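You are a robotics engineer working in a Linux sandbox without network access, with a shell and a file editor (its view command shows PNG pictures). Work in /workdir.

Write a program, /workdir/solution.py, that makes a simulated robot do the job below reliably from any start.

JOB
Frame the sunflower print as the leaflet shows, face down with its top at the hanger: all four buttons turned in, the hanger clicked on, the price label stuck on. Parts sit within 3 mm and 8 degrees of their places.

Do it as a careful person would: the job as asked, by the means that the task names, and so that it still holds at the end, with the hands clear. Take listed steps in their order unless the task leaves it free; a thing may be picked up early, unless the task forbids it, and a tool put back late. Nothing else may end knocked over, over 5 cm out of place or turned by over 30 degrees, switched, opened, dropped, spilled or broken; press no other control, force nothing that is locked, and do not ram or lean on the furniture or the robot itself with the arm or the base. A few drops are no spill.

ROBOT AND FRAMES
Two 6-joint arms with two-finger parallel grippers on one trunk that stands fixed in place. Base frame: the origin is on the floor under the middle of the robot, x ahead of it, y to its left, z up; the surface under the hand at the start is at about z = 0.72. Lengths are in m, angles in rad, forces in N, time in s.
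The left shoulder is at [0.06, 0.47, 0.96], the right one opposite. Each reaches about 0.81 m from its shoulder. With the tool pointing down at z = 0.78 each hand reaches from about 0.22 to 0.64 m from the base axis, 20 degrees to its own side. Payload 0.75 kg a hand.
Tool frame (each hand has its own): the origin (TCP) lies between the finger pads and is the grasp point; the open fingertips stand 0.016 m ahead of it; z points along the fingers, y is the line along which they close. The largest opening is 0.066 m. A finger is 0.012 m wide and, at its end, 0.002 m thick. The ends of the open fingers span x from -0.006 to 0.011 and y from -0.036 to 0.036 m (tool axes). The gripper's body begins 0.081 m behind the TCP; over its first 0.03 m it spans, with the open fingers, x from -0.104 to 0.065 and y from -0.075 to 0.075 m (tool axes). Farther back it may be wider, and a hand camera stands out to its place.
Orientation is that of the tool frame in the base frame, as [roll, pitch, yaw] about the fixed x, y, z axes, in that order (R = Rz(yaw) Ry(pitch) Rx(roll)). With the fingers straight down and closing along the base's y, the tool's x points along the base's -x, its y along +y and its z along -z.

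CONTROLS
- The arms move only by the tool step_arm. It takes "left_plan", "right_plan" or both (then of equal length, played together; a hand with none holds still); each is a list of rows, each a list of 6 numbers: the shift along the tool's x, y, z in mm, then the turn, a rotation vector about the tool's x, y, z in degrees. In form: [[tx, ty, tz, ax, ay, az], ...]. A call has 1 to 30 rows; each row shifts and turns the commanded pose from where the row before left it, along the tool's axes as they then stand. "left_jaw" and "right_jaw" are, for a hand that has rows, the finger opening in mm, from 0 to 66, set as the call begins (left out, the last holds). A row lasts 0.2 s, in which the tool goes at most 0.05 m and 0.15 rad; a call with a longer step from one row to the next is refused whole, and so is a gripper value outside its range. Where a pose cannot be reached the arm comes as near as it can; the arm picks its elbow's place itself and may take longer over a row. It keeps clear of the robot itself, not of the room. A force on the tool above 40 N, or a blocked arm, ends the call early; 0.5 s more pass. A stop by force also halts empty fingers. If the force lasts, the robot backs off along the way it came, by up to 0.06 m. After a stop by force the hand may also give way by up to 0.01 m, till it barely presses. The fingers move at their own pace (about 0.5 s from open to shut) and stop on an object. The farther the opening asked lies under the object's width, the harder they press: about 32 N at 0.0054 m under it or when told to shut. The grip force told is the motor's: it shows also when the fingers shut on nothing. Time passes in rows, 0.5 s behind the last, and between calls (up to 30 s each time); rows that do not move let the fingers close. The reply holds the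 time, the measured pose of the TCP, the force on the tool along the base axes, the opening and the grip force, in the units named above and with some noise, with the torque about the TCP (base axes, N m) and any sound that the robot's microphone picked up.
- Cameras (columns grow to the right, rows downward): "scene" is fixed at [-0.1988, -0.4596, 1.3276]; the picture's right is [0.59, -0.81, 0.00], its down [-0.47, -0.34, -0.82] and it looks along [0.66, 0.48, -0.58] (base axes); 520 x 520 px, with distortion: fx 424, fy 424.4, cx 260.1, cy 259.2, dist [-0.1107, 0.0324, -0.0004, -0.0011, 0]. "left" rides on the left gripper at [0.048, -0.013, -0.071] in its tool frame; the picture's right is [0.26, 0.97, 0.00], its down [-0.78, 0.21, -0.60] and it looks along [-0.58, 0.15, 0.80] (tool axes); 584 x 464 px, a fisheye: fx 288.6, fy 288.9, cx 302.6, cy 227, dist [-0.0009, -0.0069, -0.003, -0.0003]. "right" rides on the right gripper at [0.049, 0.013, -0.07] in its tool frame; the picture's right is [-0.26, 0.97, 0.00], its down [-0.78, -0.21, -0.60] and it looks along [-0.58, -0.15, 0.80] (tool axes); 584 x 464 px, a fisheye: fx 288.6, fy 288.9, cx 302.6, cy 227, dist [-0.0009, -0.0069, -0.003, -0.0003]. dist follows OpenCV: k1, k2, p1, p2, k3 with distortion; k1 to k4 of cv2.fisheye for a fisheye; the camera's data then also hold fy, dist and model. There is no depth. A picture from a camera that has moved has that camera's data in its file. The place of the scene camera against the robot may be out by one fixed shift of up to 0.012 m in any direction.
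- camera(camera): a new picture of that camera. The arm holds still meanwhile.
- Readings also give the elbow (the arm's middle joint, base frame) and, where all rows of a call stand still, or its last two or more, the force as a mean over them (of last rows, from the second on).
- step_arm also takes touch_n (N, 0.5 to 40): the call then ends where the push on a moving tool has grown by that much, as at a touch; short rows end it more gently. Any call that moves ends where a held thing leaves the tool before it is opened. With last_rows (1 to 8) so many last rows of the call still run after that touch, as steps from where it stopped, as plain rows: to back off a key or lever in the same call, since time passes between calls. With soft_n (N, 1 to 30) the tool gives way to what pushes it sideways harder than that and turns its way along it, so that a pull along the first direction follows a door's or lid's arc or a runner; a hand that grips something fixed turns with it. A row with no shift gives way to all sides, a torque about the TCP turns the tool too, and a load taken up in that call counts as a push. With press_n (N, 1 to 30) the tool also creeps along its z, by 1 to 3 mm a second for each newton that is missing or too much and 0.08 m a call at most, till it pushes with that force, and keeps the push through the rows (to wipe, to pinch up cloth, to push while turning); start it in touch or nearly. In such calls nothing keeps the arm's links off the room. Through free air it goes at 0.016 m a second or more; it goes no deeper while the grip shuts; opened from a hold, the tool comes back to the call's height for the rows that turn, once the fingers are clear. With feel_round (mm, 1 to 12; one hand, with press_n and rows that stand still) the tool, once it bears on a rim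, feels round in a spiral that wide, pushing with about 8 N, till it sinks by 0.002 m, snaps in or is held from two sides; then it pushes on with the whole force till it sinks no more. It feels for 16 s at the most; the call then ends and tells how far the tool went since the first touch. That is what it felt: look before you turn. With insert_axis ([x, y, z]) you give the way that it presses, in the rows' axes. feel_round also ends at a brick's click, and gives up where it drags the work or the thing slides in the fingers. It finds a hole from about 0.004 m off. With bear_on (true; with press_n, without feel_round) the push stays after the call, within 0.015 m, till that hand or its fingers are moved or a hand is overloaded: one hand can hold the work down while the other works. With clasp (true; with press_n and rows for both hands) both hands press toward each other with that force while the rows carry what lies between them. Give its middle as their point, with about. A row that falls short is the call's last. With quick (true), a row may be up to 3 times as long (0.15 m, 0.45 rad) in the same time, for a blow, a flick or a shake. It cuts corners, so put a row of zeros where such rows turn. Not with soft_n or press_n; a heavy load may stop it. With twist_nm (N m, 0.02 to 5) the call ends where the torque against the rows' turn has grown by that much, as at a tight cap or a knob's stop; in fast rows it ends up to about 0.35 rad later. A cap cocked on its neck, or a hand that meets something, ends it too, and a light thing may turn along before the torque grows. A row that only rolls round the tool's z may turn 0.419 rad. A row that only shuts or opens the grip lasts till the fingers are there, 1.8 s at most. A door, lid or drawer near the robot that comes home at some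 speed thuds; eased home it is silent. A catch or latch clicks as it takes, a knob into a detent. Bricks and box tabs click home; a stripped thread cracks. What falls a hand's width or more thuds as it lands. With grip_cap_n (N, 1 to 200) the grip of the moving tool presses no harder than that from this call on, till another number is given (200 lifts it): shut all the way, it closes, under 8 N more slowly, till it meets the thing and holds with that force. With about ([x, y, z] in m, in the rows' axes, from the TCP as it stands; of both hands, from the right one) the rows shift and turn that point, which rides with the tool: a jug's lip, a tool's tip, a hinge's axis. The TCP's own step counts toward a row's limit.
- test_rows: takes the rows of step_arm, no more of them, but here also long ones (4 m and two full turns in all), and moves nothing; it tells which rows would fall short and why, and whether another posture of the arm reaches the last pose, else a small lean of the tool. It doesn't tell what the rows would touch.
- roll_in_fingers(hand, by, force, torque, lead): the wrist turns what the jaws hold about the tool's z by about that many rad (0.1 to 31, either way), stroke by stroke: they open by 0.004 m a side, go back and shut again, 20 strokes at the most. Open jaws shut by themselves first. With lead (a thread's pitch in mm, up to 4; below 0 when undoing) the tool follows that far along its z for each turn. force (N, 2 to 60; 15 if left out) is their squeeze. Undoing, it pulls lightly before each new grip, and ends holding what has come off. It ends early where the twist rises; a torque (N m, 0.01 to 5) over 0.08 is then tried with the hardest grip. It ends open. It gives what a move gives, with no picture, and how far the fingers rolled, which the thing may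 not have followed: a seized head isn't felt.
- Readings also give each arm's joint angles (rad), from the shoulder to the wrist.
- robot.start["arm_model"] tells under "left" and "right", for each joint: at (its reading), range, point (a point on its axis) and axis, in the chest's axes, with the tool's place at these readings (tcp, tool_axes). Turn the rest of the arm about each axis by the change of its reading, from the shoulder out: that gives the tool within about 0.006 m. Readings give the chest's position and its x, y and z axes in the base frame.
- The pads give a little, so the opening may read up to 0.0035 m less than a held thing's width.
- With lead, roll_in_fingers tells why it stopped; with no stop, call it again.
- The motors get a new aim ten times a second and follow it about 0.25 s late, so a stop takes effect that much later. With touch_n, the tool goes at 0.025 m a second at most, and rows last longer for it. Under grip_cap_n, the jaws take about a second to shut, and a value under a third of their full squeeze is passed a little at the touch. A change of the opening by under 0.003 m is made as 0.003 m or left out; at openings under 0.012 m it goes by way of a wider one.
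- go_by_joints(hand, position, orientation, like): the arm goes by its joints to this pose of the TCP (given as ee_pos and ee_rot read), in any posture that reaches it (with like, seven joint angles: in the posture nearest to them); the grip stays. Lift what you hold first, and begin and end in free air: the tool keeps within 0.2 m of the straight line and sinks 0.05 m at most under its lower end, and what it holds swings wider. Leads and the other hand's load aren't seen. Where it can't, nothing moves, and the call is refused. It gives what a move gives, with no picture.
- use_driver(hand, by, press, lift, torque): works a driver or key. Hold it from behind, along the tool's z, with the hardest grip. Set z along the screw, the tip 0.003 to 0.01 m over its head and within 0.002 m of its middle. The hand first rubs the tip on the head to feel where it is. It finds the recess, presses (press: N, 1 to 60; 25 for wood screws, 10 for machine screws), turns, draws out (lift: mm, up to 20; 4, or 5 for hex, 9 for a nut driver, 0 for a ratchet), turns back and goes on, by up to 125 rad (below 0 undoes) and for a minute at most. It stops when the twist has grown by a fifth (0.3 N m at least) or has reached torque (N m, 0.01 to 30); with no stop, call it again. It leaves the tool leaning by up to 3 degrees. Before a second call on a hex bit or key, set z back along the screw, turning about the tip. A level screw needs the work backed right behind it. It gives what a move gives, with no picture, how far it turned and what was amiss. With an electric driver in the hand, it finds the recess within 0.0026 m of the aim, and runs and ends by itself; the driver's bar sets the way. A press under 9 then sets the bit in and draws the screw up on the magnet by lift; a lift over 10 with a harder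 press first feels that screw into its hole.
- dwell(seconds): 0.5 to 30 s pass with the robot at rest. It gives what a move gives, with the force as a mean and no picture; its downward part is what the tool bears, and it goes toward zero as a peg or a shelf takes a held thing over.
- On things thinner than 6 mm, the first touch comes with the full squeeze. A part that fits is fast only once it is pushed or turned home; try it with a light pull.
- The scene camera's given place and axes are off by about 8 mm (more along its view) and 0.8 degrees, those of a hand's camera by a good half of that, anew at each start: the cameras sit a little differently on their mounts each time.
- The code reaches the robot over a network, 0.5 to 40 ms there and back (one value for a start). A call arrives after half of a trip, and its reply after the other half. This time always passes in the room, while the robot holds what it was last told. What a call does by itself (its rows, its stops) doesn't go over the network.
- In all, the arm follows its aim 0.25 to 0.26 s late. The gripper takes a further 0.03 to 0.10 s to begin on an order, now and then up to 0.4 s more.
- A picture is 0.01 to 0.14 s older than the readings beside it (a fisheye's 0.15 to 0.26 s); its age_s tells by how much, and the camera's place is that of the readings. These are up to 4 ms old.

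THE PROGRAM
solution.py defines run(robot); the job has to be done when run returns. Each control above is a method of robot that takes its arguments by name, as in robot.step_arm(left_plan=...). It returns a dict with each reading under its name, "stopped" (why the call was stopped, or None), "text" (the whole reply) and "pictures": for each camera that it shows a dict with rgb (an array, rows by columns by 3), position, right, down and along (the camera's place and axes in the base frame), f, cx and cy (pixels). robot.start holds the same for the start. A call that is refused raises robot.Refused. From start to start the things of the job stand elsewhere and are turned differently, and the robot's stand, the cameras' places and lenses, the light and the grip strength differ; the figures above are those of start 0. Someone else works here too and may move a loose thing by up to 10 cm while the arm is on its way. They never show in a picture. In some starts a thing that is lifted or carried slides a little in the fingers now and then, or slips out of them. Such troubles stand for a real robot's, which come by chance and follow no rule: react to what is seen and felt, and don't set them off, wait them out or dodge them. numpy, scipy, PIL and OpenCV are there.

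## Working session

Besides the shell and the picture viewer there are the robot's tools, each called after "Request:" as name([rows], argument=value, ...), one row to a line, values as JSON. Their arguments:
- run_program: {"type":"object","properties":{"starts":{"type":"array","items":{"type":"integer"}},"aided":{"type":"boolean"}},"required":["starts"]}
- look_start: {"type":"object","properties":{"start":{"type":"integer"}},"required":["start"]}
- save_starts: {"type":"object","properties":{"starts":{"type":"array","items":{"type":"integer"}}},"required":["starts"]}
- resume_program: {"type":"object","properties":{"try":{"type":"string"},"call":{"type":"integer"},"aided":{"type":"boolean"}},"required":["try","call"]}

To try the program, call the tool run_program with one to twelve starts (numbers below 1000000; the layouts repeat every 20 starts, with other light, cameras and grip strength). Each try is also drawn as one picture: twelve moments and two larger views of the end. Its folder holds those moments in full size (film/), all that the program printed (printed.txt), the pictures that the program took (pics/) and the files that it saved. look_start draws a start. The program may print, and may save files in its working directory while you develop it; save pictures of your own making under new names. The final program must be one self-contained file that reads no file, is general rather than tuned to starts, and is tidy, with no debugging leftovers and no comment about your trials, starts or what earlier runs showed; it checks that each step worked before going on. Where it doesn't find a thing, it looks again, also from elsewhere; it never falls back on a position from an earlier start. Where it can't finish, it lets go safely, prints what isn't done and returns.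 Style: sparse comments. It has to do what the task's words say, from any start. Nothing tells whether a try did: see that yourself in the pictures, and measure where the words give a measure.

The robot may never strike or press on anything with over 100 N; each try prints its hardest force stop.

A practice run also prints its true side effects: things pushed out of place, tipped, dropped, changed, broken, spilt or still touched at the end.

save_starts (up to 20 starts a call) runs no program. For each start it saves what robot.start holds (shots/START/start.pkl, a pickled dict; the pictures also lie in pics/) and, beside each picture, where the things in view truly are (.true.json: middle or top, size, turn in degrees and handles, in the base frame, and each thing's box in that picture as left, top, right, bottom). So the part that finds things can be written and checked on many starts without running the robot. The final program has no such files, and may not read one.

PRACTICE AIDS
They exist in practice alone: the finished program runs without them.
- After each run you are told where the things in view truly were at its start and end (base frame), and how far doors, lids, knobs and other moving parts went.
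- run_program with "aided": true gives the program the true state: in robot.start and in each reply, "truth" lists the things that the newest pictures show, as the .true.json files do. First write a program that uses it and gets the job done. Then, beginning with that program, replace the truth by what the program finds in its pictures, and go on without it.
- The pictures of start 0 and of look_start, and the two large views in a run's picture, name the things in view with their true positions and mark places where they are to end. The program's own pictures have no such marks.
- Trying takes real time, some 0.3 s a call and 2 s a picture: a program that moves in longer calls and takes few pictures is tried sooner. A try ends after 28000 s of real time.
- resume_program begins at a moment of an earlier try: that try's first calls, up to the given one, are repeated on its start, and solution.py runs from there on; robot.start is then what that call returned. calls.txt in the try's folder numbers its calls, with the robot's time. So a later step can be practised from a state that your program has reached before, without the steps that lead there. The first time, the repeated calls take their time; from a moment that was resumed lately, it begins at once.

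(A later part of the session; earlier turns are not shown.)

View /workdir/v/a.png

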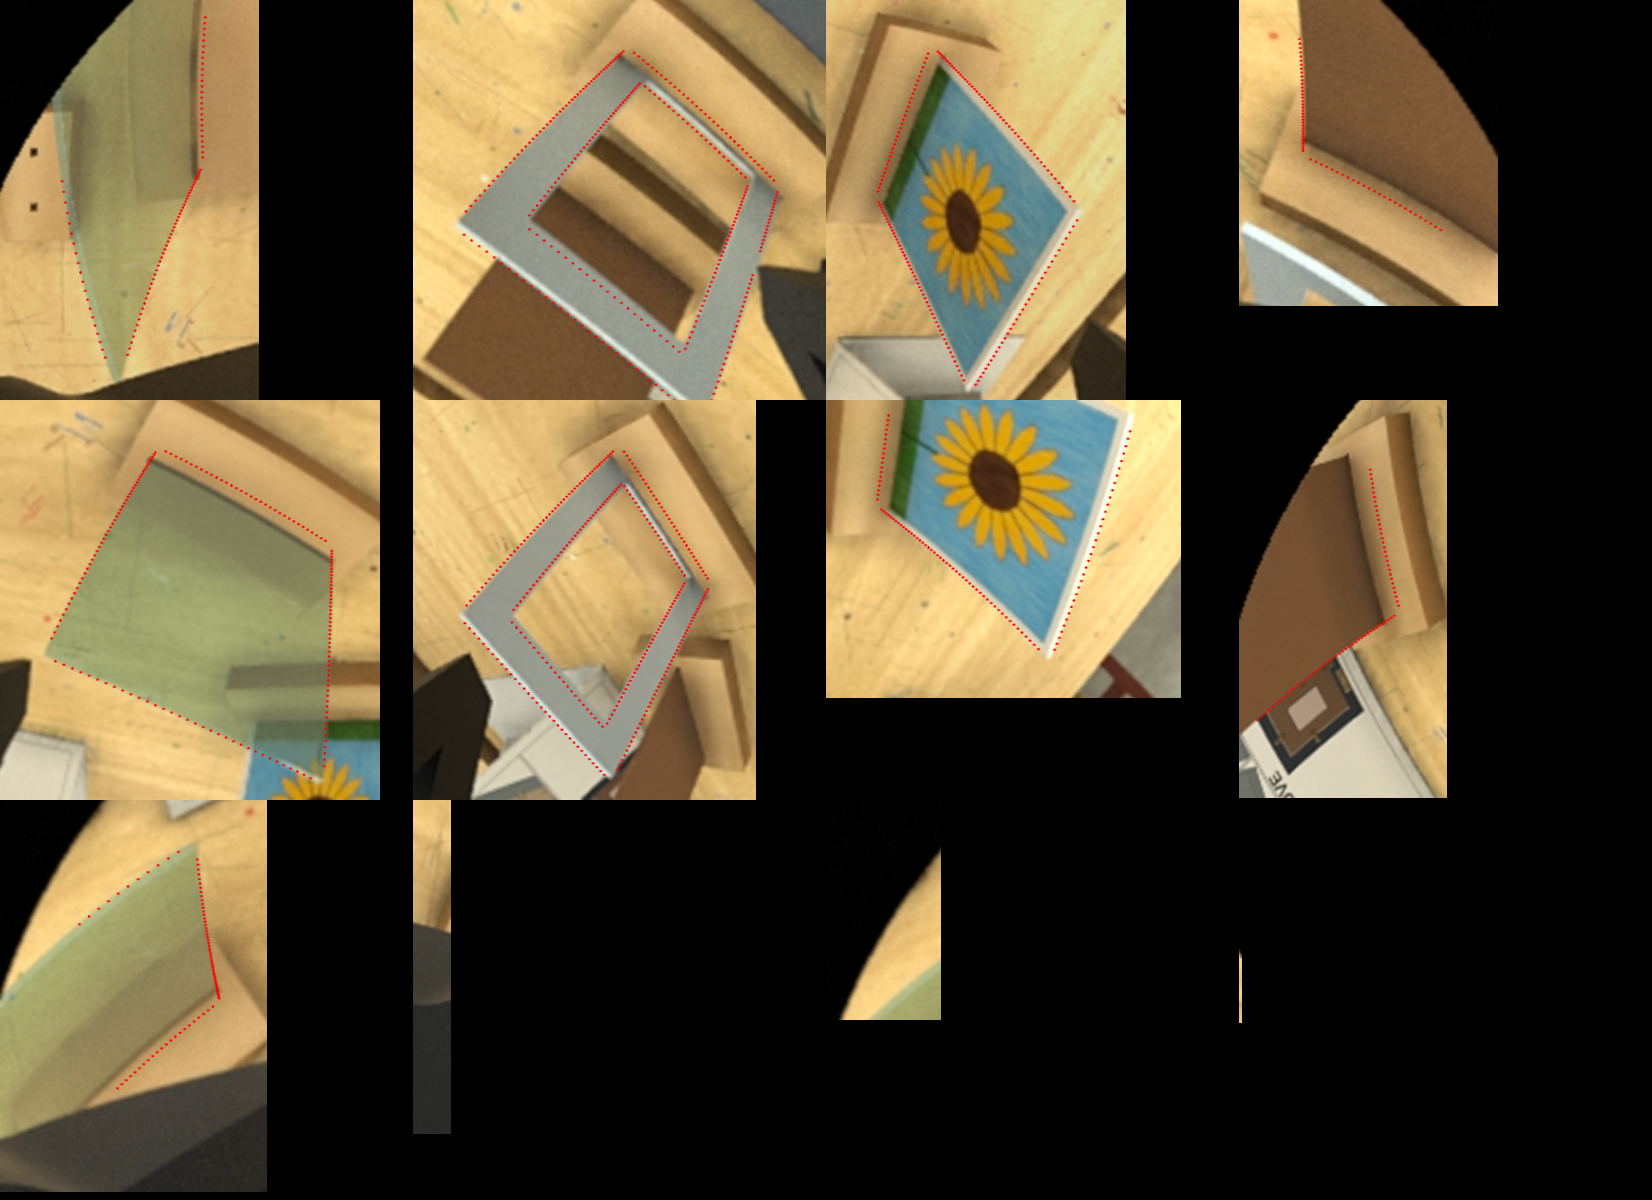

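```bash
cd /workdir && cat build.sh && wc -l src/*.py dev/*.py *.py && cat src/a_geom.py src/b_arm.py
```

```text
#!/bin/bash
# build.sh [experiment]
cd /workdir
if [ -n "$1" ]; then cat src/[a-e]*.py dev/dbg.py dev/$1.py > solution.py; else cat src/[a-z]*.py > solution.py; fi
python -m py_compile solution.py
   114 src/a_geom.py
   285 src/b_arm.py
   226 src/c_vision.py
   156 src/d_things.py
   102 src/e_job.py
    94 dev/base.py
    34 dev/cam.py
    62 dev/dbg.py
    23 dev/e1.py
    38 dev/e2.py
    21 dev/e3.py
    22 dev/e4.py
    48 dev/edge.py
     9 dev/s1.py
    14 dev/s2.py
    21 dev/s3.py
    14 dev/s4.py
    10 devlib.py
    15 fake.py
    18 lib.py
   876 solution.py
    59 t1.py
    27 t10.py
    19 t11.py
    34 t2.py
    56 t3.py
    71 t4.py
    20 t5.py
    14 t6.py
    17 t7.py
    11 t8.py
     8 t9.py
    15 tile.py
    11 truth.py
  2564 total
"""Frame the sunflower print with two arms, guided by the cameras on their hands."""
import itertools

import cv2
import numpy as np
from scipy.sparse.csgraph import dijkstra
from scipy.spatial import cKDTree
from scipy.spatial.transform import Rotation

MM = 0.001
DEG = np.pi / 180
TABLE = 0.72
X, Y, Z = np.eye(3)


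class Trouble(Exception):
    """A step did not go as it should."""


# ---------------------------------------------------------------- geometry

def length(v):
    return np.linalg.norm(v, axis=-1)


def unit(v):
    v = np.asarray(v, float)
    return v / (length(v)[..., None] + 1e-12)


def pose(R=np.eye(3), p=(0, 0, 0)):
    T = np.eye(4)
    T[:3, :3], T[:3, 3] = R, p
    return T


def shift(x=0.0, y=0.0, z=0.0):
    return pose(p=(x, y, z))


def turn(vector):
    return pose(Rotation.from_rotvec(vector).as_matrix())


def flat(x, y, yaw, z=TABLE):
    return shift(x, y, z) @ turn(Z * yaw)


def yaw_of(T):
    return np.arctan2(T[1, 0], T[0, 0])


def wrap(angle):
    return (angle + np.pi) % (2 * np.pi) - np.pi


def facing(z, y, p=(0, 0, 0)):
    z = unit(z)
    x = unit(np.cross(y, z))
    return pose(np.c_[x, np.cross(z, x), z], p)


def heading(azimuth, elevation):
    return np.array([np.cos(azimuth) * np.cos(elevation), np.sin(azimuth) * np.cos(elevation), np.sin(elevation)])


def inv(T):
    return pose(T[:3, :3].T, -T[:3, :3].T @ T[:3, 3])


def apply(T, P):
    return np.asarray(P, float) @ T[:3, :3].T + T[:3, 3]


def nudge(T, step):
    return T @ shift(*step[:3]) @ turn(step[3:])


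def change(A, B):
    D = inv(A) @ B
    return np.r_[D[:3, 3], Rotation.from_matrix(D[:3, :3]).as_rotvec()]


def spin(axis, angle):
    i, j = (axis + 1) % 3, (axis + 2) % 3
    R = np.zeros(np.shape(angle) + (3, 3))
    R[..., axis, axis] = 1
    R[..., i, i] = R[..., j, j] = np.cos(angle)
    R[..., j, i], R[..., i, j] = np.sin(angle), -np.sin(angle)
    return R


def slab(near, far):
    """Corners of a solid between two sections (z, x0, x1, y0, y1) given in mm."""
    return MM * np.array([[[(x, y, s[0]) for y in s[3:5]] for x in s[1:3]] for s in (near, far)])


def block(x0, x1, y0, y1, z0, z1):
    return slab((z0, x0, x1, y0, y1), (z1, x0, x1, y0, y1))


def skin(solid, step):
    """Points spread over the surface of a solid."""
    counts = [int(np.ceil(length(np.diff(solid, axis=k)).max() / step)) + 1 for k in range(3)]
    weights = [np.linspace((1, 0), (0, 1), n) for n in counts]
    points = np.einsum('ia,jb,kc,abcx->ijkx', *weights, solid)
    outer = np.ones(counts, bool)
    outer[1:-1, 1:-1, 1:-1] = False
    return points[outer]


def outside(solid, P):
    """How far points lie outside an upright block."""
    return np.maximum(solid[0, 0, 0] - P, P - solid[1, 1, 1]).max(-1)


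# ---------------------------------------------------------------- the arms

UPPER, CRANK, FORE, HAND = np.hypot(0.3, 0.06), np.arctan2(0.06, 0.3), 0.3, 0.2
LOWEST = np.array([-2.0, -1.7, 0.45, -2.98, 0.25, -2.98])
HIGHEST = np.array([2.0, 1.15, 2.95, 2.98, 2.12, 2.98])
EFFORT = np.array([1.0, 1.0, 1.0, 0.5, 0.5, 0.3])
PULSE_GAIN = np.array([0.4, 0.8, 0.5, 0.35, 0.35, 0.35])
PULSE_FLOOR = np.array([1.2, 1.3, 1.5, 0.4, 0.4, 0.4])
OPEN = 66 * MM
TIP = MM * np.array([4.0, 0.0, 16.0])

FINGER = [(16, -1.5, 9.5, 0, 2), (-26, -17, 17, 3, 20), (-55, -26, 33, 6, 31), (-81, -26, 33, 6, 42)]
PALM = [block(-32, 32, -75, 75, -115, -81), block(-104, 0, -28, 28, -150, -81),
        block(0, 66, -38, 38, -140, -72), block(-35, 35, -40, 40, -215, -115)]
FOREARM = block(-32, 32, -42, 42, -30, 300)
PEDESTAL = block(-75, 75, -75, 75, -240, 40)


def hand_solids(gap):
    finger = [slab(a, b) + Y * gap / 2 for a, b in zip(FINGER, FINGER[1:])]
    return finger + [part * (1, -1, 1) for part in finger] + PALM


def links(shoulder, q):
    """Place and axes of forearm and hand, for one set of joint angles or for many."""
    q = np.moveaxis(np.asarray(q), -1, 0)
    base = spin(2, q[0])
    elbow = shoulder + UPPER * (base @ spin(1, q[1] + CRANK))[..., 2]
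    fore = base @ spin(1, q[1] + q[2])
    hand = fore @ spin(2, q[3]) @ spin(1, q[4]) @ spin(2, q[5])
    return fore, elbow, hand, elbow + FORE * fore[..., 2] + HAND * hand[..., 2]


def forward(shoulder, q):
    return pose(*links(shoulder, q)[2:])


def backward(shoulder, T):
    w = T[:3, 3] - HAND * T[:3, 2] - shoulder
    bend = np.arccos(np.clip((w @ w - UPPER ** 2 - FORE ** 2) / (2 * UPPER * FORE), -1, 1))
    lean = np.arctan2(np.hypot(w[0], w[1]), w[2]) - np.arctan2(FORE * np.sin(bend), UPPER + FORE * np.cos(bend))
    swing = np.arctan2(w[1], w[0])
    M = (spin(2, swing) @ spin(1, lean + bend)).T @ T[:3, :3]
    return np.array([swing, lean - CRANK, bend + CRANK, np.arctan2(M[1, 2], M[0, 2]),
                     np.arccos(np.clip(M[2, 2], -1, 1)), np.arctan2(M[2, 1], -M[2, 0])])


def leeway(q):
    return np.minimum(q - LOWEST, HIGHEST - q).min(-1)


class Arm:
    """One arm. Poses are those of the real fingers: the readings corrected by what the camera has shown."""

    def __init__(self, robot, side, things):
        self.robot, self.side, self.things = robot, side, things
        self.sign = 1 if side == 'left' else -1
        self.shoulder = np.array([0.06, 0.47 * self.sign, 0.96])
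        self.offset, self.fingers = np.zeros(6), np.eye(4)
        self.bias, self.floor = np.zeros(6), np.zeros((2, 6))
        self.other = self.load = self.outline = None
        self.gain = np.ones(3)
        self.jaw = OPEN
        self.read(robot.start)
        self.lens = inv(self.told) @ camera_pose(robot.start['pictures'][side])
        self.mount = self.lens.copy()
        self.aim = self.told

    def read(self, reply):
        side = self.side
        self.told = pose(Rotation.from_euler('xyz', reply[side + '_ee_rot']).as_matrix(), reply[side + '_ee_pos'])
        self.raw = backward(self.shoulder, self.told)
        self.gap = reply[side + '_finger_gap']
        self.force = np.array(reply.get(side + '_mean force', reply[side + '_ft_force']))

    @property
    def q(self):
        return self.raw + self.offset

    @property
    def pose(self):
        return self.at(self.q)

    def at(self, q):
        return forward(self.shoulder, q) @ self.fingers

    def joints(self, T):
        return backward(self.shoulder, T @ inv(self.fingers))

    def solids(self):
        fore, elbow = links(self.shoulder, self.q)[:2]
        return [apply(self.pose, part) for part in hand_solids(self.gap)] + [apply(pose(fore, elbow), FOREARM)]

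    def clearance(self, Q, skip=(), jaw=None, load=None):
        """Least distance of arm and load from the room and the other arm, for each set of joint angles."""
        fore, elbow, hand, tcp = links(self.shoulder, np.atleast_2d(Q))
        local = [skin(part, 0.025) for part in hand_solids(self.jaw if jaw is None else jaw)]
        thing, grip = load or self.load or (None, None)
        if thing:
            local += [apply(grip, skin(part, 0.025)) for part in thing.solids]
        local = apply(self.fingers, np.concatenate(local))
        P = np.concatenate([local @ hand.transpose(0, 2, 1) + tcp[:, None],
                            skin(FOREARM, 0.05) @ fore.transpose(0, 2, 1) + elbow[:, None]], 1).astype(np.float32)
        room = P[..., 2].min(1) - TABLE
        blocks = [(t.pose, part) for t in self.things if t.known and t is not thing and t not in skip
                  for part in t.bulk]
        blocks += [(pose(p=arm.shoulder), PEDESTAL) for arm in (self, self.other)]
        for T, part in blocks:
            room = np.minimum(room, outside(part, apply(inv(T), P)).min(1))
        rival = cKDTree(np.concatenate([skin(part, 0.025) for part in self.other.solids()]))
        return np.minimum(room, rival.query(P, distance_upper_bound=0.08)[0].min(1) - 0.015)

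    def sync(self):
        """Make the commanded pose a known one."""
        T = self.told
        self.hear(self.robot.go_by_joints(hand=self.side, position=T[:3, 3].tolist(),
                                          orientation=Rotation.from_matrix(T[:3, :3]).as_euler('xyz').tolist()))
        self.aim = T

    def hear(self, reply):
        self.read(reply)
        self.other.read(reply)

    def play(self, aims, jaw=None, **options):
        """Send joint aims as rows. Tells whether all of them ran."""
        self.jaw = self.jaw if jaw is None else jaw
        rows, poses = [], [self.aim]
        for q in aims:
            last = poses[-1]
            whole = change(last, forward(self.shoulder, q - self.offset))
            parts = int(max(length(whole[:3]) / 0.048, length(whole[3:]) / 0.145)) + 1
            poses += [nudge(last, whole * (k + 1) / parts) for k in range(parts)]
        for a, b in zip(poses, poses[1:]):
            rows.append((change(a, b) / np.repeat([MM, DEG], 3)).tolist())
        for k in range(0, len(rows), 30):
            reply = self.robot.step_arm(**{self.side + '_plan': rows[k:k + 30], self.side + '_jaw': self.jaw / MM},
                                        **options)
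            self.hear(reply)
            self.aim = poses[min(k + 30, len(rows))]
            if reply['stopped']:
                self.aim = self.told
                return False
        return True

    def drag(self, q):
        """How far the joints sag past their aims at these angles, and how far friction holds them back."""
        fore, _, hand, tcp = links(np.zeros(3), q)
        reach, lever = length((tcp - 0.1 * hand[:, 2])[:2]), np.cross(hand[:, 2], -Z)
        sag = [-1.4, 60 * reach - 2, 3, 10 * lever @ fore[:, 2], 6 * lever @ fore @ spin(2, q[3])[:, 1], 0]
        return MM * np.array(sag) + self.bias, MM * np.array([2.5, 7 + 28 * reach, 6.8, 1.8, 3.3, 2.5])

    def follow(self, path, jaw=None, free=True, **options):
        """Run through joint angles, each aim led by the friction that the joint has to overcome."""
        path = np.array([self.q] + list(path))
        ahead = path[np.minimum(np.arange(1, len(path)) + 1, len(path) - 1)]
        behind = path[np.maximum(np.arange(1, len(path)) - 3, 0)]
        lead = np.tanh((ahead - behind) / (3 * MM))
        sag, friction = np.moveaxis([self.drag(q) for q in path[1:]], 1, 0)
        aims = path[1:] - sag + friction * lead
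        done = self.play(list(aims) + [aims[-1], path[-1] - sag[-1]], jaw, **options)
        if done and free:
            self.bias += 0.4 * np.clip(self.q - path[-1], -0.012, 0.012) * np.abs(lead[-1])
        return done

    def line(self, goal, step=0.01, jaw=None, start=None, **options):
        start = self.pose if start is None else start
        whole = change(start, goal)
        n = int(max(length(whole[:3]), 0.15 * length(whole[3:])) / step) + 1
        return self.through([nudge(start, whole * (k + 1) / n) for k in range(n)], jaw, **options)

    def through(self, poses, jaw=None, **options):
        path = np.array([self.joints(T) for T in poses])
        if leeway(path).min() < -0.07 or np.abs(np.diff([self.q, *path], axis=0)).max() > 0.6:
            raise Trouble('the %s arm cannot follow that line' % self.side)
        return self.follow(path, jaw, **options)

    def grip(self, jaw, rows=3):
        self.play([self.q - self.drag(self.q)[0]] * rows, jaw)

    def settle(self, goal, point=TIP, within=0.5 * MM, tries=8):
        """Work a point of the hand onto its place by short pulses, which move a sticking joint a little."""
        for _ in range(tries):
            q, here = self.q, apply(self.pose, point)
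            miss = apply(goal, point) - here
            wrist = (self.joints(goal) - q)[3:]
            wrist[np.abs(wrist) < 6 * MM] = 0
            if length(miss) < within and not wrist.any():
                break
            J = np.array([apply(self.at(q + 1e-4 * e), point) - here for e in np.eye(6)]).T / 1e-4
            want = np.r_[np.linalg.solve(J[:, :3], miss - J[:, 3:] @ wrist), wrist]
            step = np.clip(want, -0.02, 0.02) * (np.abs(want) * length(J.T) > within / 2.5)
            step[3:] = np.clip(wrist, -0.02, 0.02)
            way, (sag, friction) = ((step > 0).astype(int), np.arange(6)), self.drag(q)
            pulse = np.sign(step) * np.maximum(PULSE_FLOOR * friction + self.floor[way], 0) + step / PULSE_GAIN
            self.play([q - sag + pulse, q - sag + step])
            short = np.abs(step) - (self.q - q) * np.sign(step)
            self.floor[way] = np.clip(self.floor[way] + np.clip(0.5 * short / PULSE_GAIN, -0.004, 0.004), -0.012, 0.012)
        return length(apply(goal, point) - apply(self.pose, point))

    def route(self, goal, margin, skip=()):
        """Corners of a free way in joint space, from a roadmap whose edges are checked on demand."""
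        ends = np.array([self.q, goal])
        slack = np.maximum(margin - self.clearance(ends, skip) + 2 * MM, 0)

        def free(a, b):
            Q = np.linspace(a, b, int(length((b - a) * EFFORT) / 0.03) + 3)
            near = np.exp(-length((Q[:, None] - ends) * EFFORT) / 0.15) @ slack
            return (self.clearance(Q, skip) > margin - near).all()

        if free(*ends):
            return ends
        random = np.random.default_rng(0)
        for spread in (0.25, 0.5, 0.9):
            mix = random.uniform(size=(150, 1))
            nodes = mix * ends[0] + (1 - mix) * ends[1] + random.normal(size=(150, 6)) * spread
            nodes = nodes[leeway(nodes) > 0]
            nodes = np.r_[ends, nodes[self.clearance(nodes, skip) > margin + 0.01]]
            cost = length((nodes[:, None] - nodes) * EFFORT) + 0.1
            cost[0, 1] = cost[1, 0] = np.inf
            sound = set()
            for _ in range(120):
                far, before = dijkstra(cost, indices=1, return_predecessors=True)
                if np.isinf(far[0]):
                    break
                way = [0]
                while way[-1] != 1:
                    way.append(before[way[-1]])
                for a, b in zip(way, way[1:]):
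                    if (a, b) not in sound and not free(nodes[a], nodes[b]):
                        cost[a, b] = cost[b, a] = np.inf
                        break
                    sound.add((a, b))
                else:
                    return nodes[way]
        raise Trouble('no free way for the %s arm' % self.side)

    def travel(self, goal, jaw=None, margin=0.02, skip=()):
        self.jaw = self.jaw if jaw is None else jaw
        corners = self.route(goal, margin, skip)
        path, pace = [], 0.07 if self.load else 0.1
        for a, b in zip(corners, corners[1:]):
            n = int(length((b - a) * np.maximum(EFFORT, 0.8)) / pace * 1.25) + 2
            s = np.arange(1, n + 1) / n
            path += list(a + (s - 0.1 * np.sin(2 * np.pi * s))[:, None] * (b - a))
        if not self.follow(path):
            raise Trouble('the %s arm was stopped on its way' % self.side)

    def ease(self, poses, skip=(), jaw=None, load=None, margin=0.008):
        """How comfortably the arm passes through these poses; below zero if it cannot."""
        Q = np.array([self.joints(T) for T in poses])
        spare = leeway(Q).min()
        if spare < 0 or np.abs(np.diff(Q, axis=0)).max(initial=0) > 1.5:
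            return -1.0
        room = self.clearance(Q, skip, jaw, load).min() - margin
        return min(spare, 0.5) + 15 * min(room, 0.02) if room > 0 else room

    def look(self):
        return View(self, self.robot.camera(camera=self.side)['pictures'][self.side])

    def vantage(self, point, azimuth, elevation, distance, roll=None, skip=(), margin=0.02):
        """Joint angles from which the camera has a free view of a point, as nearly from that direction as can be."""
        camera = inv(self.fingers) @ self.mount
        sight = inv(facing(SIGHT, Y, camera[:3, 3]))
        wanted, now = heading(azimuth, elevation), self.q
        rival = cKDTree(np.concatenate([skin(part, 0.025) for part in self.other.solids()]))
        options = []
        for da, de, far in itertools.product((0, -20, 20, -45, 45, -80, 80), (0, -12, 12, -25), (1, 1.25, 1.6)):
            way = heading(azimuth + da * DEG, elevation + de * DEG)
            eye = point + way * distance * far
            if rival.query(np.linspace(eye, point + 0.04 * way, 12))[0].min() < 0.02:
                continue
            for angle in np.arange(0, 360, 30) * DEG:
                q = self.joints(facing(-way, heading(angle, 0), eye) @ sight)
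                cost = 2.5 * length(way - wanted) + 1.5 * (far - 1) + 3 * max(0.25 - leeway(q), 0)
                cost += 0.15 * length((q - now) * EFFORT) + (0 if roll is None else 0.3 * abs(q[5] - roll))
                if leeway(q) > 0:
                    options.append((cost, q))
        Q = np.array([q for _, q in sorted(options, key=lambda option: option[0])])
        for k in range(0, len(Q), 40):
            free = self.clearance(Q[k:k + 40], skip) > margin
            if free.any():
                return Q[k + free.argmax()]
        raise Trouble('the %s camera finds no place to look from' % self.side)
```

```bash
cd /workdir && cat src/c_vision.py src/d_things.py
```

```text
# ---------------------------------------------------------------- seeing

WOOD = np.array([225.0, 188.0, 120.0])
SIGHT = unit((-0.24, 0.0, 1.0))
FINGER_LINES = MM * np.array([[(8.9, 0.01, 16.2), (-1.1, -0.21, 15.75)], [(-0.77, -0.35, 17.7), (-23.0, 5.83, -43.3)],
                              [(16.64, 20.18, -26.3), (7.74, 1.19, 17.7)]])


def camera_pose(picture):
    u, _, v = np.linalg.svd(np.c_[picture['right'], picture['down'], picture['along']])
    return pose(u @ v, picture['position'])


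def sample(image, uv):
    flat_uv = uv.reshape(-1, uv.shape[-2], 2).astype(np.float32)
    out = cv2.remap(image, flat_uv, None, cv2.INTER_LINEAR, borderMode=cv2.BORDER_REPLICATE)
    return out.reshape(uv.shape[:-1] + image.shape[2:])


def ramp(value, low, high):
    return np.clip((value - low) / (high - low), 0, 1)


def strung(a, b, step=3 * MM, trim=0.04):
    """Points along an edge, and its direction at each."""
    s = np.linspace(trim, 1 - trim, max(int(length(b - a) / step), 3))[:, None]
    return a + s * (b - a), np.tile(unit(b - a), (len(s), 1))


def shadowed(P, eye, solids):
    """Which points are hidden from the eye by upright blocks."""
    low, high = (np.array([part[k, k, k] for part in solids]) for k in (0, 1))
    ray = np.where(np.abs(eye - P) < 1e-9, 1e-9, eye - P)[:, None]
    a, b = (low + 2e-4 - P[:, None]) / ray, (high - 2e-4 - P[:, None]) / ray
    enter, leave = np.minimum(a, b).max(2), np.maximum(a, b).min(2)
    return ((leave > np.maximum(enter, 0)) & (enter < 1)).any(1)


class View:
    """A picture from a hand's fisheye camera, with its colours set by those of the table."""

    def __init__(self, arm, picture):
        self.arm = arm
        self.focal = np.array([picture['f'], picture.get('fy', picture['f'])])
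        self.centre = np.array([picture['cx'], picture['cy']])
        self.bend = np.r_[picture['dist'][3::-1], 1.0]
        self.raw = backward(arm.shoulder, camera_pose(picture) @ inv(arm.lens))
        self.gap = arm.gap
        self.rival = arm.other.solids()
        self.rgb = np.asarray(picture['rgb'], np.float32)
        self.place()
        smooth = cv2.GaussianBlur(self.rgb, (0, 0), 2)
        r, g, b = np.moveaxis(smooth, -1, 0)
        wood = self.free & (r > g) & (g > 0.7 * r) & (b < 0.8 * g) & (b > 0.35 * g) & (g > 90)
        if wood.sum() > 5000:
            arm.gain = WOOD / np.median(smooth[wood], axis=0)
        self.rgb *= arm.gain.astype(np.float32)

    def place(self):
        arm = self.arm
        q = self.raw + arm.offset
        self.pose = forward(arm.shoulder, q) @ arm.mount
        rows, columns = self.rgb.shape[:2]
        mask = np.zeros((rows, columns), np.uint8)
        cv2.circle(mask, (columns // 2, rows // 2), columns // 2, 1, -1)
        mask[:4] = mask[-4:] = mask[:, :4] = mask[:, -4:] = 0
        own = [apply(arm.at(q), part) for part in hand_solids(self.gap)[:6]]
        for part in own + self.rival:
            P = apply(inv(self.pose), skin(part, 0.01))
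            P = P[P[:, 2] > 0.2 * length(P)]
            if len(P) > 3:
                cv2.fillConvexPoly(mask, cv2.convexHull(self.pixels(P).round().astype(np.int32)), 0)
        self.free = cv2.erode(mask, np.ones((5, 5), np.uint8)) > 0

    def colours(self):
        """Brightness relative to the table, and the logarithms of red and blue over green."""
        r, g, b = np.moveaxis(cv2.GaussianBlur(self.rgb, (0, 0), 1) + 4, -1, 0)
        return g / WOOD[1], np.log(r / g), np.log(b / g)

    def pixels(self, P):
        side = np.hypot(P[..., 0], P[..., 1]) + 1e-12
        angle = np.arctan2(side, P[..., 2])
        radius = angle * np.polyval(self.bend, np.minimum(angle ** 2, 2.5))
        return P[..., :2] * (radius / side)[..., None] * self.focal + self.centre

    def project(self, P):
        return self.pixels(apply(inv(self.pose), P))

    def sees(self, uv):
        return sample(self.free.astype(np.float32), uv) > 0.99

    def crossings(self, image, P, D, sign, reach):
        """Find the edges near the camera-frame points P, running along D, that brighten to the side given by sign."""
        uv = self.pixels(P)
        along = unit(self.pixels(P + D * MM) - uv)
        across = along[:, ::-1] * (1, -1)
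        s = np.arange(-reach - 1.5, reach + 1.6, 0.5)
        line = uv[:, None] + s[:, None] * across[:, None]
        profile = sum(sample(image, line + k * along[:, None]) for k in (-1.2, 0, 1.2)) / 3
        rise = (profile[:, 4:] - profile[:, :-4]) * sign[:, None]
        peak = (rise[:, 1:-1] >= rise[:, :-2]) & (rise[:, 1:-1] > rise[:, 2:])
        worth = peak * np.sqrt(np.maximum(rise[:, 1:-1], 0)) * (1 - 0.4 * (s[3:-3] / reach) ** 2)
        row, k = np.arange(len(uv)), worth.argmax(1)
        a, b, c = rise[row, k], rise[row, k + 1], rise[row, k + 2]
        at = s[k + 3] + 0.25 * np.clip((a - c) / np.minimum(a - 2 * b + c, -1e-6), -1, 1)
        return uv, across, at, b * (worth[row, k] > 0)

    def equations(self, image, T, P, D, sign, reach, faint):
        """Normal equations for a step of the camera-frame pose T toward the edges seen, and the share that fits."""
        C = apply(T, P)
        uv, across, at, rise = self.crossings(image, C, D @ T[:3, :3].T, sign, reach)
        slope = np.stack([((self.pixels(C + 1e-5 * e) - uv) * across).sum(1) for e in T[:3, :3].T], 1) / 1e-5
        J = np.c_[slope, np.cross(P, slope)]
        weight = ramp(rise, faint, 4 * faint) / (1 + (at / max(reach / 4, 0.5)) ** 2)
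        return J.T @ (J * weight[:, None]), J.T @ (at * weight), (rise > faint) & (np.abs(at) < 1)

    def clues(self, thing, reach, blockers=()):
        T = inv(self.pose) @ thing.pose
        eye = inv(T)[:3, 3]
        P, D, sign = thing.edges(eye)
        keep = ~shadowed(P, eye, thing.solids) & self.sees(self.pixels(apply(T, P)))
        for other in blockers:
            if other is not thing:
                B = inv(other.pose) @ thing.pose
                keep &= ~shadowed(apply(B, P), apply(B, eye), other.solids)
        if keep.sum() < 6:
            return np.zeros((6, 6)), np.zeros(6), np.zeros(0, bool)
        return self.equations(self.rgb @ np.float32(thing.shade), T, P[keep], D[keep], sign[keep], reach, thing.faint)


def fit(thing, views, spread, reaches=(6, 4, 3, 2, 2), blockers=()):
    """Move the thing's pose onto its edges in the views. Returns the share of them that are seen where they belong."""
    start, prior = thing.pose, np.diag(np.asarray(spread, float) ** -2)
    for reach in reaches:
        for _ in range(2):
            A, b, hits = zip(*(view.clues(thing, reach, blockers) for view in views))
            thing.firmness = sum(A) + prior
            thing.pose = nudge(thing.pose, np.linalg.solve(thing.firmness, sum(b) - prior @ change(start, thing.pose)))
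    hits = np.concatenate(hits)
    return hits.sum() / max(len(hits), thing.least)


def search(thing, views, centre, radius, yaws, grid=3 * MM):
    """Best place on the table for the thing's pattern of coloured marks, and how well it scores from 0 to 1."""
    P, weight = thing.marks()
    border = int(length(P[:, :2]).max() / grid) + 2
    nx, ny = (2 * int(r / grid) + 1 for r in np.broadcast_to(radius, 2))
    xs, ys = (c + grid * (np.arange(n + 2 * border) - border - n // 2) for c, n in zip(centre, (nx, ny)))
    tints = [np.dstack([thing.tint(view.colours()) * view.free, view.free]).astype(np.float32) for view in views]
    layers = {}
    for z in set(P[:, 2]):
        plane = np.stack(np.broadcast_arrays(xs[:, None], ys, TABLE + z), -1)
        layers[z] = sum(sample(tint, view.project(plane)) for tint, view in zip(tints, views))
    best = (-1.0, None)
    for yaw in yaws:
        cells = np.rint(apply(turn(Z * yaw), P)[:, :2] / grid).astype(int) + border
        sums = np.zeros((2, nx, ny, 2), np.float32)
        for (i, j), z, w in zip(cells, P[:, 2], weight):
            sums[int(w < 0)] += abs(w) * layers[z][i:i + nx, j:j + ny]
        enough = 0.25 * len(views) * np.array([weight[weight > 0].sum(), -weight[weight < 0].sum()])
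        share = sums[..., 0] / np.maximum(sums[..., 1], enough[:, None, None])
        score = cv2.GaussianBlur(share[0] - share[1], (3, 3), 0)
        i, j = np.unravel_index(score.argmax(), score.shape)
        if score[i, j] > best[0]:
            best = (score[i, j], flat(xs[i + border], ys[j + border], yaw))
    return best


def finger_mount(arm, views):
    """Where the camera sits relative to the fingers, from their outline in the mean of several pictures."""
    view = views[-1]
    image = 16 * np.sqrt(np.mean([v.rgb.mean(2) for v in views], axis=0))
    lines = [strung(*((line + Y * view.gap / 2) * (1, s, 1)), step=1.5 * MM) + (-s,)
             for s in (1, -1) for line in FINGER_LINES]
    P, D = (np.concatenate([line[k] for line in lines]) for k in (0, 1))
    sign = np.concatenate([[line[2]] * len(line[0]) for line in lines])
    start = inv(shift(-2 * MM, 0, 2 * MM) @ arm.lens)
    steps = MM * np.array(list(itertools.product(np.arange(-10.5, 11, 1.5), range(-11, 12), np.arange(-10.5, 11, 1.5))))
    C = apply(start, P[::3] + steps[:, None])
    uv = view.pixels(C)
    across = unit(view.pixels(C + D[::3] @ start[:3, :3].T * MM) - uv)[..., ::-1] * (1, -1) * sign[::3, None]
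    smooth = cv2.GaussianBlur(image, (0, 0), 1.5)
    contrast = np.sqrt(np.maximum(sample(smooth, uv + 2.5 * across) - sample(smooth, uv - 2.5 * across), 0))
    T = start @ shift(*steps[contrast.mean(1).argmax()])
    prior = np.diag(np.repeat([5 * MM, 0.1 * DEG], 3) ** -2)
    for reach in (6, 6, 4, 3, 2, 2):
        A, b, hits = view.equations(image, T, P, D, sign, reach, 6)
        T = nudge(T, np.linalg.solve(A + prior, b - prior @ change(start, T)))
    return inv(T), hits.mean()


def calibrate(arms, sightings, places):
    """Joint offsets, camera mounts and the frame's places that best explain the sightings of the frame."""
    spread = np.r_[[0.02] * 6, [5 * MM] * 3, [5 * MM] * 3]
    spread = np.r_[spread, spread, np.tile([0.1, 0.1, 0.3], len(places))]
    slack = np.diag(np.repeat([0.4 * MM, 1.5 * MM], 3) ** 2)
    roots = [np.linalg.cholesky(np.linalg.inv(slack + np.linalg.inv(firmness))).T for *_, firmness in sightings]

    def unpack(x):
        return ({arm: (x[12 * k:12 * k + 6], nudge(arm.lens, x[12 * k + 6:12 * k + 12])) for k, arm in enumerate(arms)},
                [T @ flat(*step, z=0) for T, step in zip(places, x[24:].reshape(-1, 3))])

    def errors(x):
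        model, frames = unpack(x)
        out = [root @ change(seen, inv(forward(arm.shoulder, raw + model[arm][0]) @ model[arm][1]) @ frames[k])
               for root, (arm, raw, k, seen, _) in zip(roots, sightings)]
        for arm in arms:
            if arm.outline is not None:
                out.append(change(np.eye(4), model[arm][1] @ inv(arm.outline)) / np.repeat([1 * MM, 6 * MM], 3))
        return np.array(out)

    x = np.zeros(len(spread))
    for k in range(6):
        e = errors(x)
        J = np.stack([(errors(x + 1e-6 * d) - e) / 1e-6 for d in np.eye(len(x))], -1)
        weight = 1 / np.sqrt(1 + (length(e)[:, None] / 5) ** 2 * (k > 1))
        J, e = (J * weight[..., None]).reshape(-1, len(x)), (e * weight).ravel()
        x -= np.linalg.solve(J.T @ J + np.diag(spread ** -2), J.T @ e + x * spread ** -2)
    model, frames = unpack(x)
    for arm in arms:
        arm.offset, arm.mount = model[arm]
        if arm.outline is not None:
            arm.fingers = arm.mount @ inv(arm.outline)
    return frames, length(errors(x))


# ---------------------------------------------------------------- the things

def corners(width, height, z, y=0.0):
    return MM * np.array([(sx * width / 2, y + sy * height / 2, z) for sx, sy in ((-1, -1), (1, -1), (1, 1), (-1, 1))])


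def outline(points, step=3 * MM):
    """Points and directions round a polygon, which runs anticlockwise when seen from above."""
    P, D = zip(*(strung(a, b, step) for a, b in zip(points, np.roll(points, -1, axis=0))))
    return np.concatenate(P), np.concatenate(D)


def ring(outer, inner, z0, z1):
    (W, H), (w, h) = np.array(outer) / 2, np.array(inner) / 2
    return [block(-W, -w, -H, H, z0, z1), block(w, W, -H, H, z0, z1),
            block(-W, W, -H, -h, z0, z1), block(-W, W, h, H, z0, z1)]


def pattern(inside, around):
    inside, around = np.concatenate(inside), np.concatenate(around)
    return np.r_[inside, around].round(4), np.r_[np.ones(len(inside)), -np.ones(len(around))]


class Thing:
    """Something on the table: its pose, the blocks it is made of, and how it shows in a picture."""
    shade, faint, least = (-1 / 3,) * 3, 8, 40

    def __init__(self, name, solids, T=None):
        self.name, self.solids, self.bulk = name, solids, solids
        self.pose, self.known = T, T is not None

    @property
    def centre(self):
        return self.pose[:3, 3]


class Frame(Thing):
    OUTER, REBATE, WINDOW, TOP, LIP = (150.9, 201.0), (103.3, 153.15), (92.0, 141.9), 16.0, 5.7
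    least = 300
    PLATE = corners(48.3, 14.25, 16.2, -91.6)

    def __init__(self):
        Thing.__init__(self, 'frame', ring(self.OUTER, self.REBATE, 0, self.TOP)
                       + ring(self.OUTER, self.WINDOW, 0, self.LIP))
        self.bulk = [block(-76, 76, -101, 101, 0, 28)]
        self.filled = []

    def edges(self, eye):
        rims = [(corners(*self.OUTER, self.TOP), 0.2, -1, -0.02, 1), (corners(*self.OUTER, 0), 0.1, 1, -2, 0),
                (self.PLATE, 0, -1, 0, -1)]
        rims.append((corners(*self.REBATE, self.TOP), 0.0, -1, -0.2 - 0.1 * len(self.filled), 1))
        if not self.filled:
            rims += [(corners(*self.WINDOW, self.LIP), 0.0, -1, -0.7, 1), (corners(*self.WINDOW, 0), 0, -1, 0, -1)]
        found = []
        for points, above, outer_sign, below, inner_sign in rims:
            P, D = outline(points)
            outward = (unit(eye - P) * np.cross(D, Z)).sum(1)
            sign = outer_sign * (outward > above) + inner_sign * (outward <= below)
            found.append(np.c_[P, D, sign][sign != 0])
        found = np.concatenate(found)
        return found[:, :3], found[:, 3:6], found[:, 6]

    def tint(self, colours):
        bright, red, blue = colours
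        return ramp(bright, 0.68, 0.55) * ramp(blue - red, -0.3, -0.15)

    def marks(self):
        rail = outline(corners(127, 177, self.TOP), 0.008)[0]
        plate = (np.abs(rail[:, 0]) < 0.024) & (rail[:, 1] < 0)
        return pattern([rail[~plate]], [rail[plate], rail[plate], outline(corners(180, 230, self.TOP), 0.016)[0],
                                        outline(corners(66, 116, self.TOP), 0.01)[0]])


class Sheet(Thing):
    """Glass, mat, print or backing: x across, y toward the top, z out of the face."""
    SIZE = (102.0, 152.0)
    UPRIGHT = shift(z=82 * MM) @ turn(X * np.pi / 2)

    def __init__(self, name, thickness, shade, tint, window=None):
        half = thickness / 2
        Thing.__init__(self, name, ring(self.SIZE, window, -half, half) if window else [block(-51, 51, -76, 76, -half, half)])
        self.thickness, self.shade, self.tint, self.window = thickness * MM, shade, tint, window
        self.holder = Thing(name + ' holder', [block(-62, 62, -34, 34, 0, 22)])
        self.least, self.faint = 60, 5

    def edges(self, eye):
        P, D = outline(corners(*self.SIZE, 0))
        if self.window:
            inner = outline(corners(*self.window, 0)[::-1])
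            P, D = np.r_[P, inner[0]], np.r_[D, inner[1]]
        beside = ((eye - P) * np.cross(D, Z)).sum(1) > 0
        up = np.sign(eye[2])
        return P + np.outer(np.where(beside, -up, up) * self.thickness / 2, Z), D, np.full(len(P), up)

    def marks(self):
        def standing(xs, zs):
            return MM * np.array([(x, 0, z) for x in xs for z in zs])
        heights = (45, 70, 95, 120, 150)
        inside = [standing((-43, 43), heights), standing((-22, 0, 22), (150,))]
        around = [standing((-60, 60), heights), standing((-40, -13, 13, 40), (168,))]
        (around if self.window else inside).append(standing((-22, 22), (45, 70, 95, 120)))
        return pattern(inside, around)


def glass_tint(colours):
    bright, red, blue = colours
    return ramp(red + 0.4 * blue, -0.07, -0.12) * ramp(blue, -0.08, -0.16) * ramp(blue, -0.75, -0.6) * ramp(bright, 0.4, 0.5)


def mat_tint(colours):
    bright, red, blue = colours
    return ramp(bright, 0.55, 0.68) * ramp(abs(red + 0.02), 0.14, 0.08) * ramp(abs(blue + 0.05), 0.16, 0.1)


def print_tint(colours):
    bright, red, blue = colours
    return ramp(bright, 0.2, 0.4) * np.maximum(ramp(red, -0.15, -0.25) * ramp(blue, -0.15, -0.05), ramp(blue, -0.8, -1.0))


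def backing_tint(colours):
    bright, red, blue = colours
    return ramp(bright, 0.72, 0.6) * ramp(red, 0.22, 0.29) * ramp(blue, -0.75, -0.6)


class Feeder(Thing):
    """The label's feeder; the label lies on it, with its lower end past the front."""
    HEIGHT = 75.0

    def __init__(self):
        Thing.__init__(self, 'label feeder', [block(-60, 60, -59, 59, 0, self.HEIGHT)])

    def tint(self, colours):
        bright, red, blue = colours
        return ramp(bright, 0.6, 0.8) * ramp(blue, -0.22, -0.14)

    def marks(self):
        return pattern([outline(corners(40, 65, self.HEIGHT, -45), 0.008)[0]],
                       [outline(corners(62, 87, self.HEIGHT, -45), 0.008)[0]])


class Leaflet(Thing):
    def __init__(self):
        Thing.__init__(self, 'leaflet', [block(-210, 210, -97 + 0.5 * z, 97, 0, z + 34) for z in range(0, 265, 33)])

    def tint(self, colours):
        bright, red, blue = colours
        return ramp(bright, 0.6, 0.75) * ramp(abs(red - 0.04), 0.1, 0.06) * ramp(abs(blue + 0.13), 0.14, 0.08)

    def marks(self):
        def face(xs, zs):
            return MM * np.array([(x, 0.5 * z - 97, z) for x in xs for z in zs])
        across = np.linspace(-200, 200, 15)
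        return pattern([face(across, (8, 60, 120)), face((-200, 200), (30, 90, 150))],
                       [face(across, (0,)) - 0.012 * Y, face((-224, 224), (8, 30, 60, 90, 120, 150))])
```

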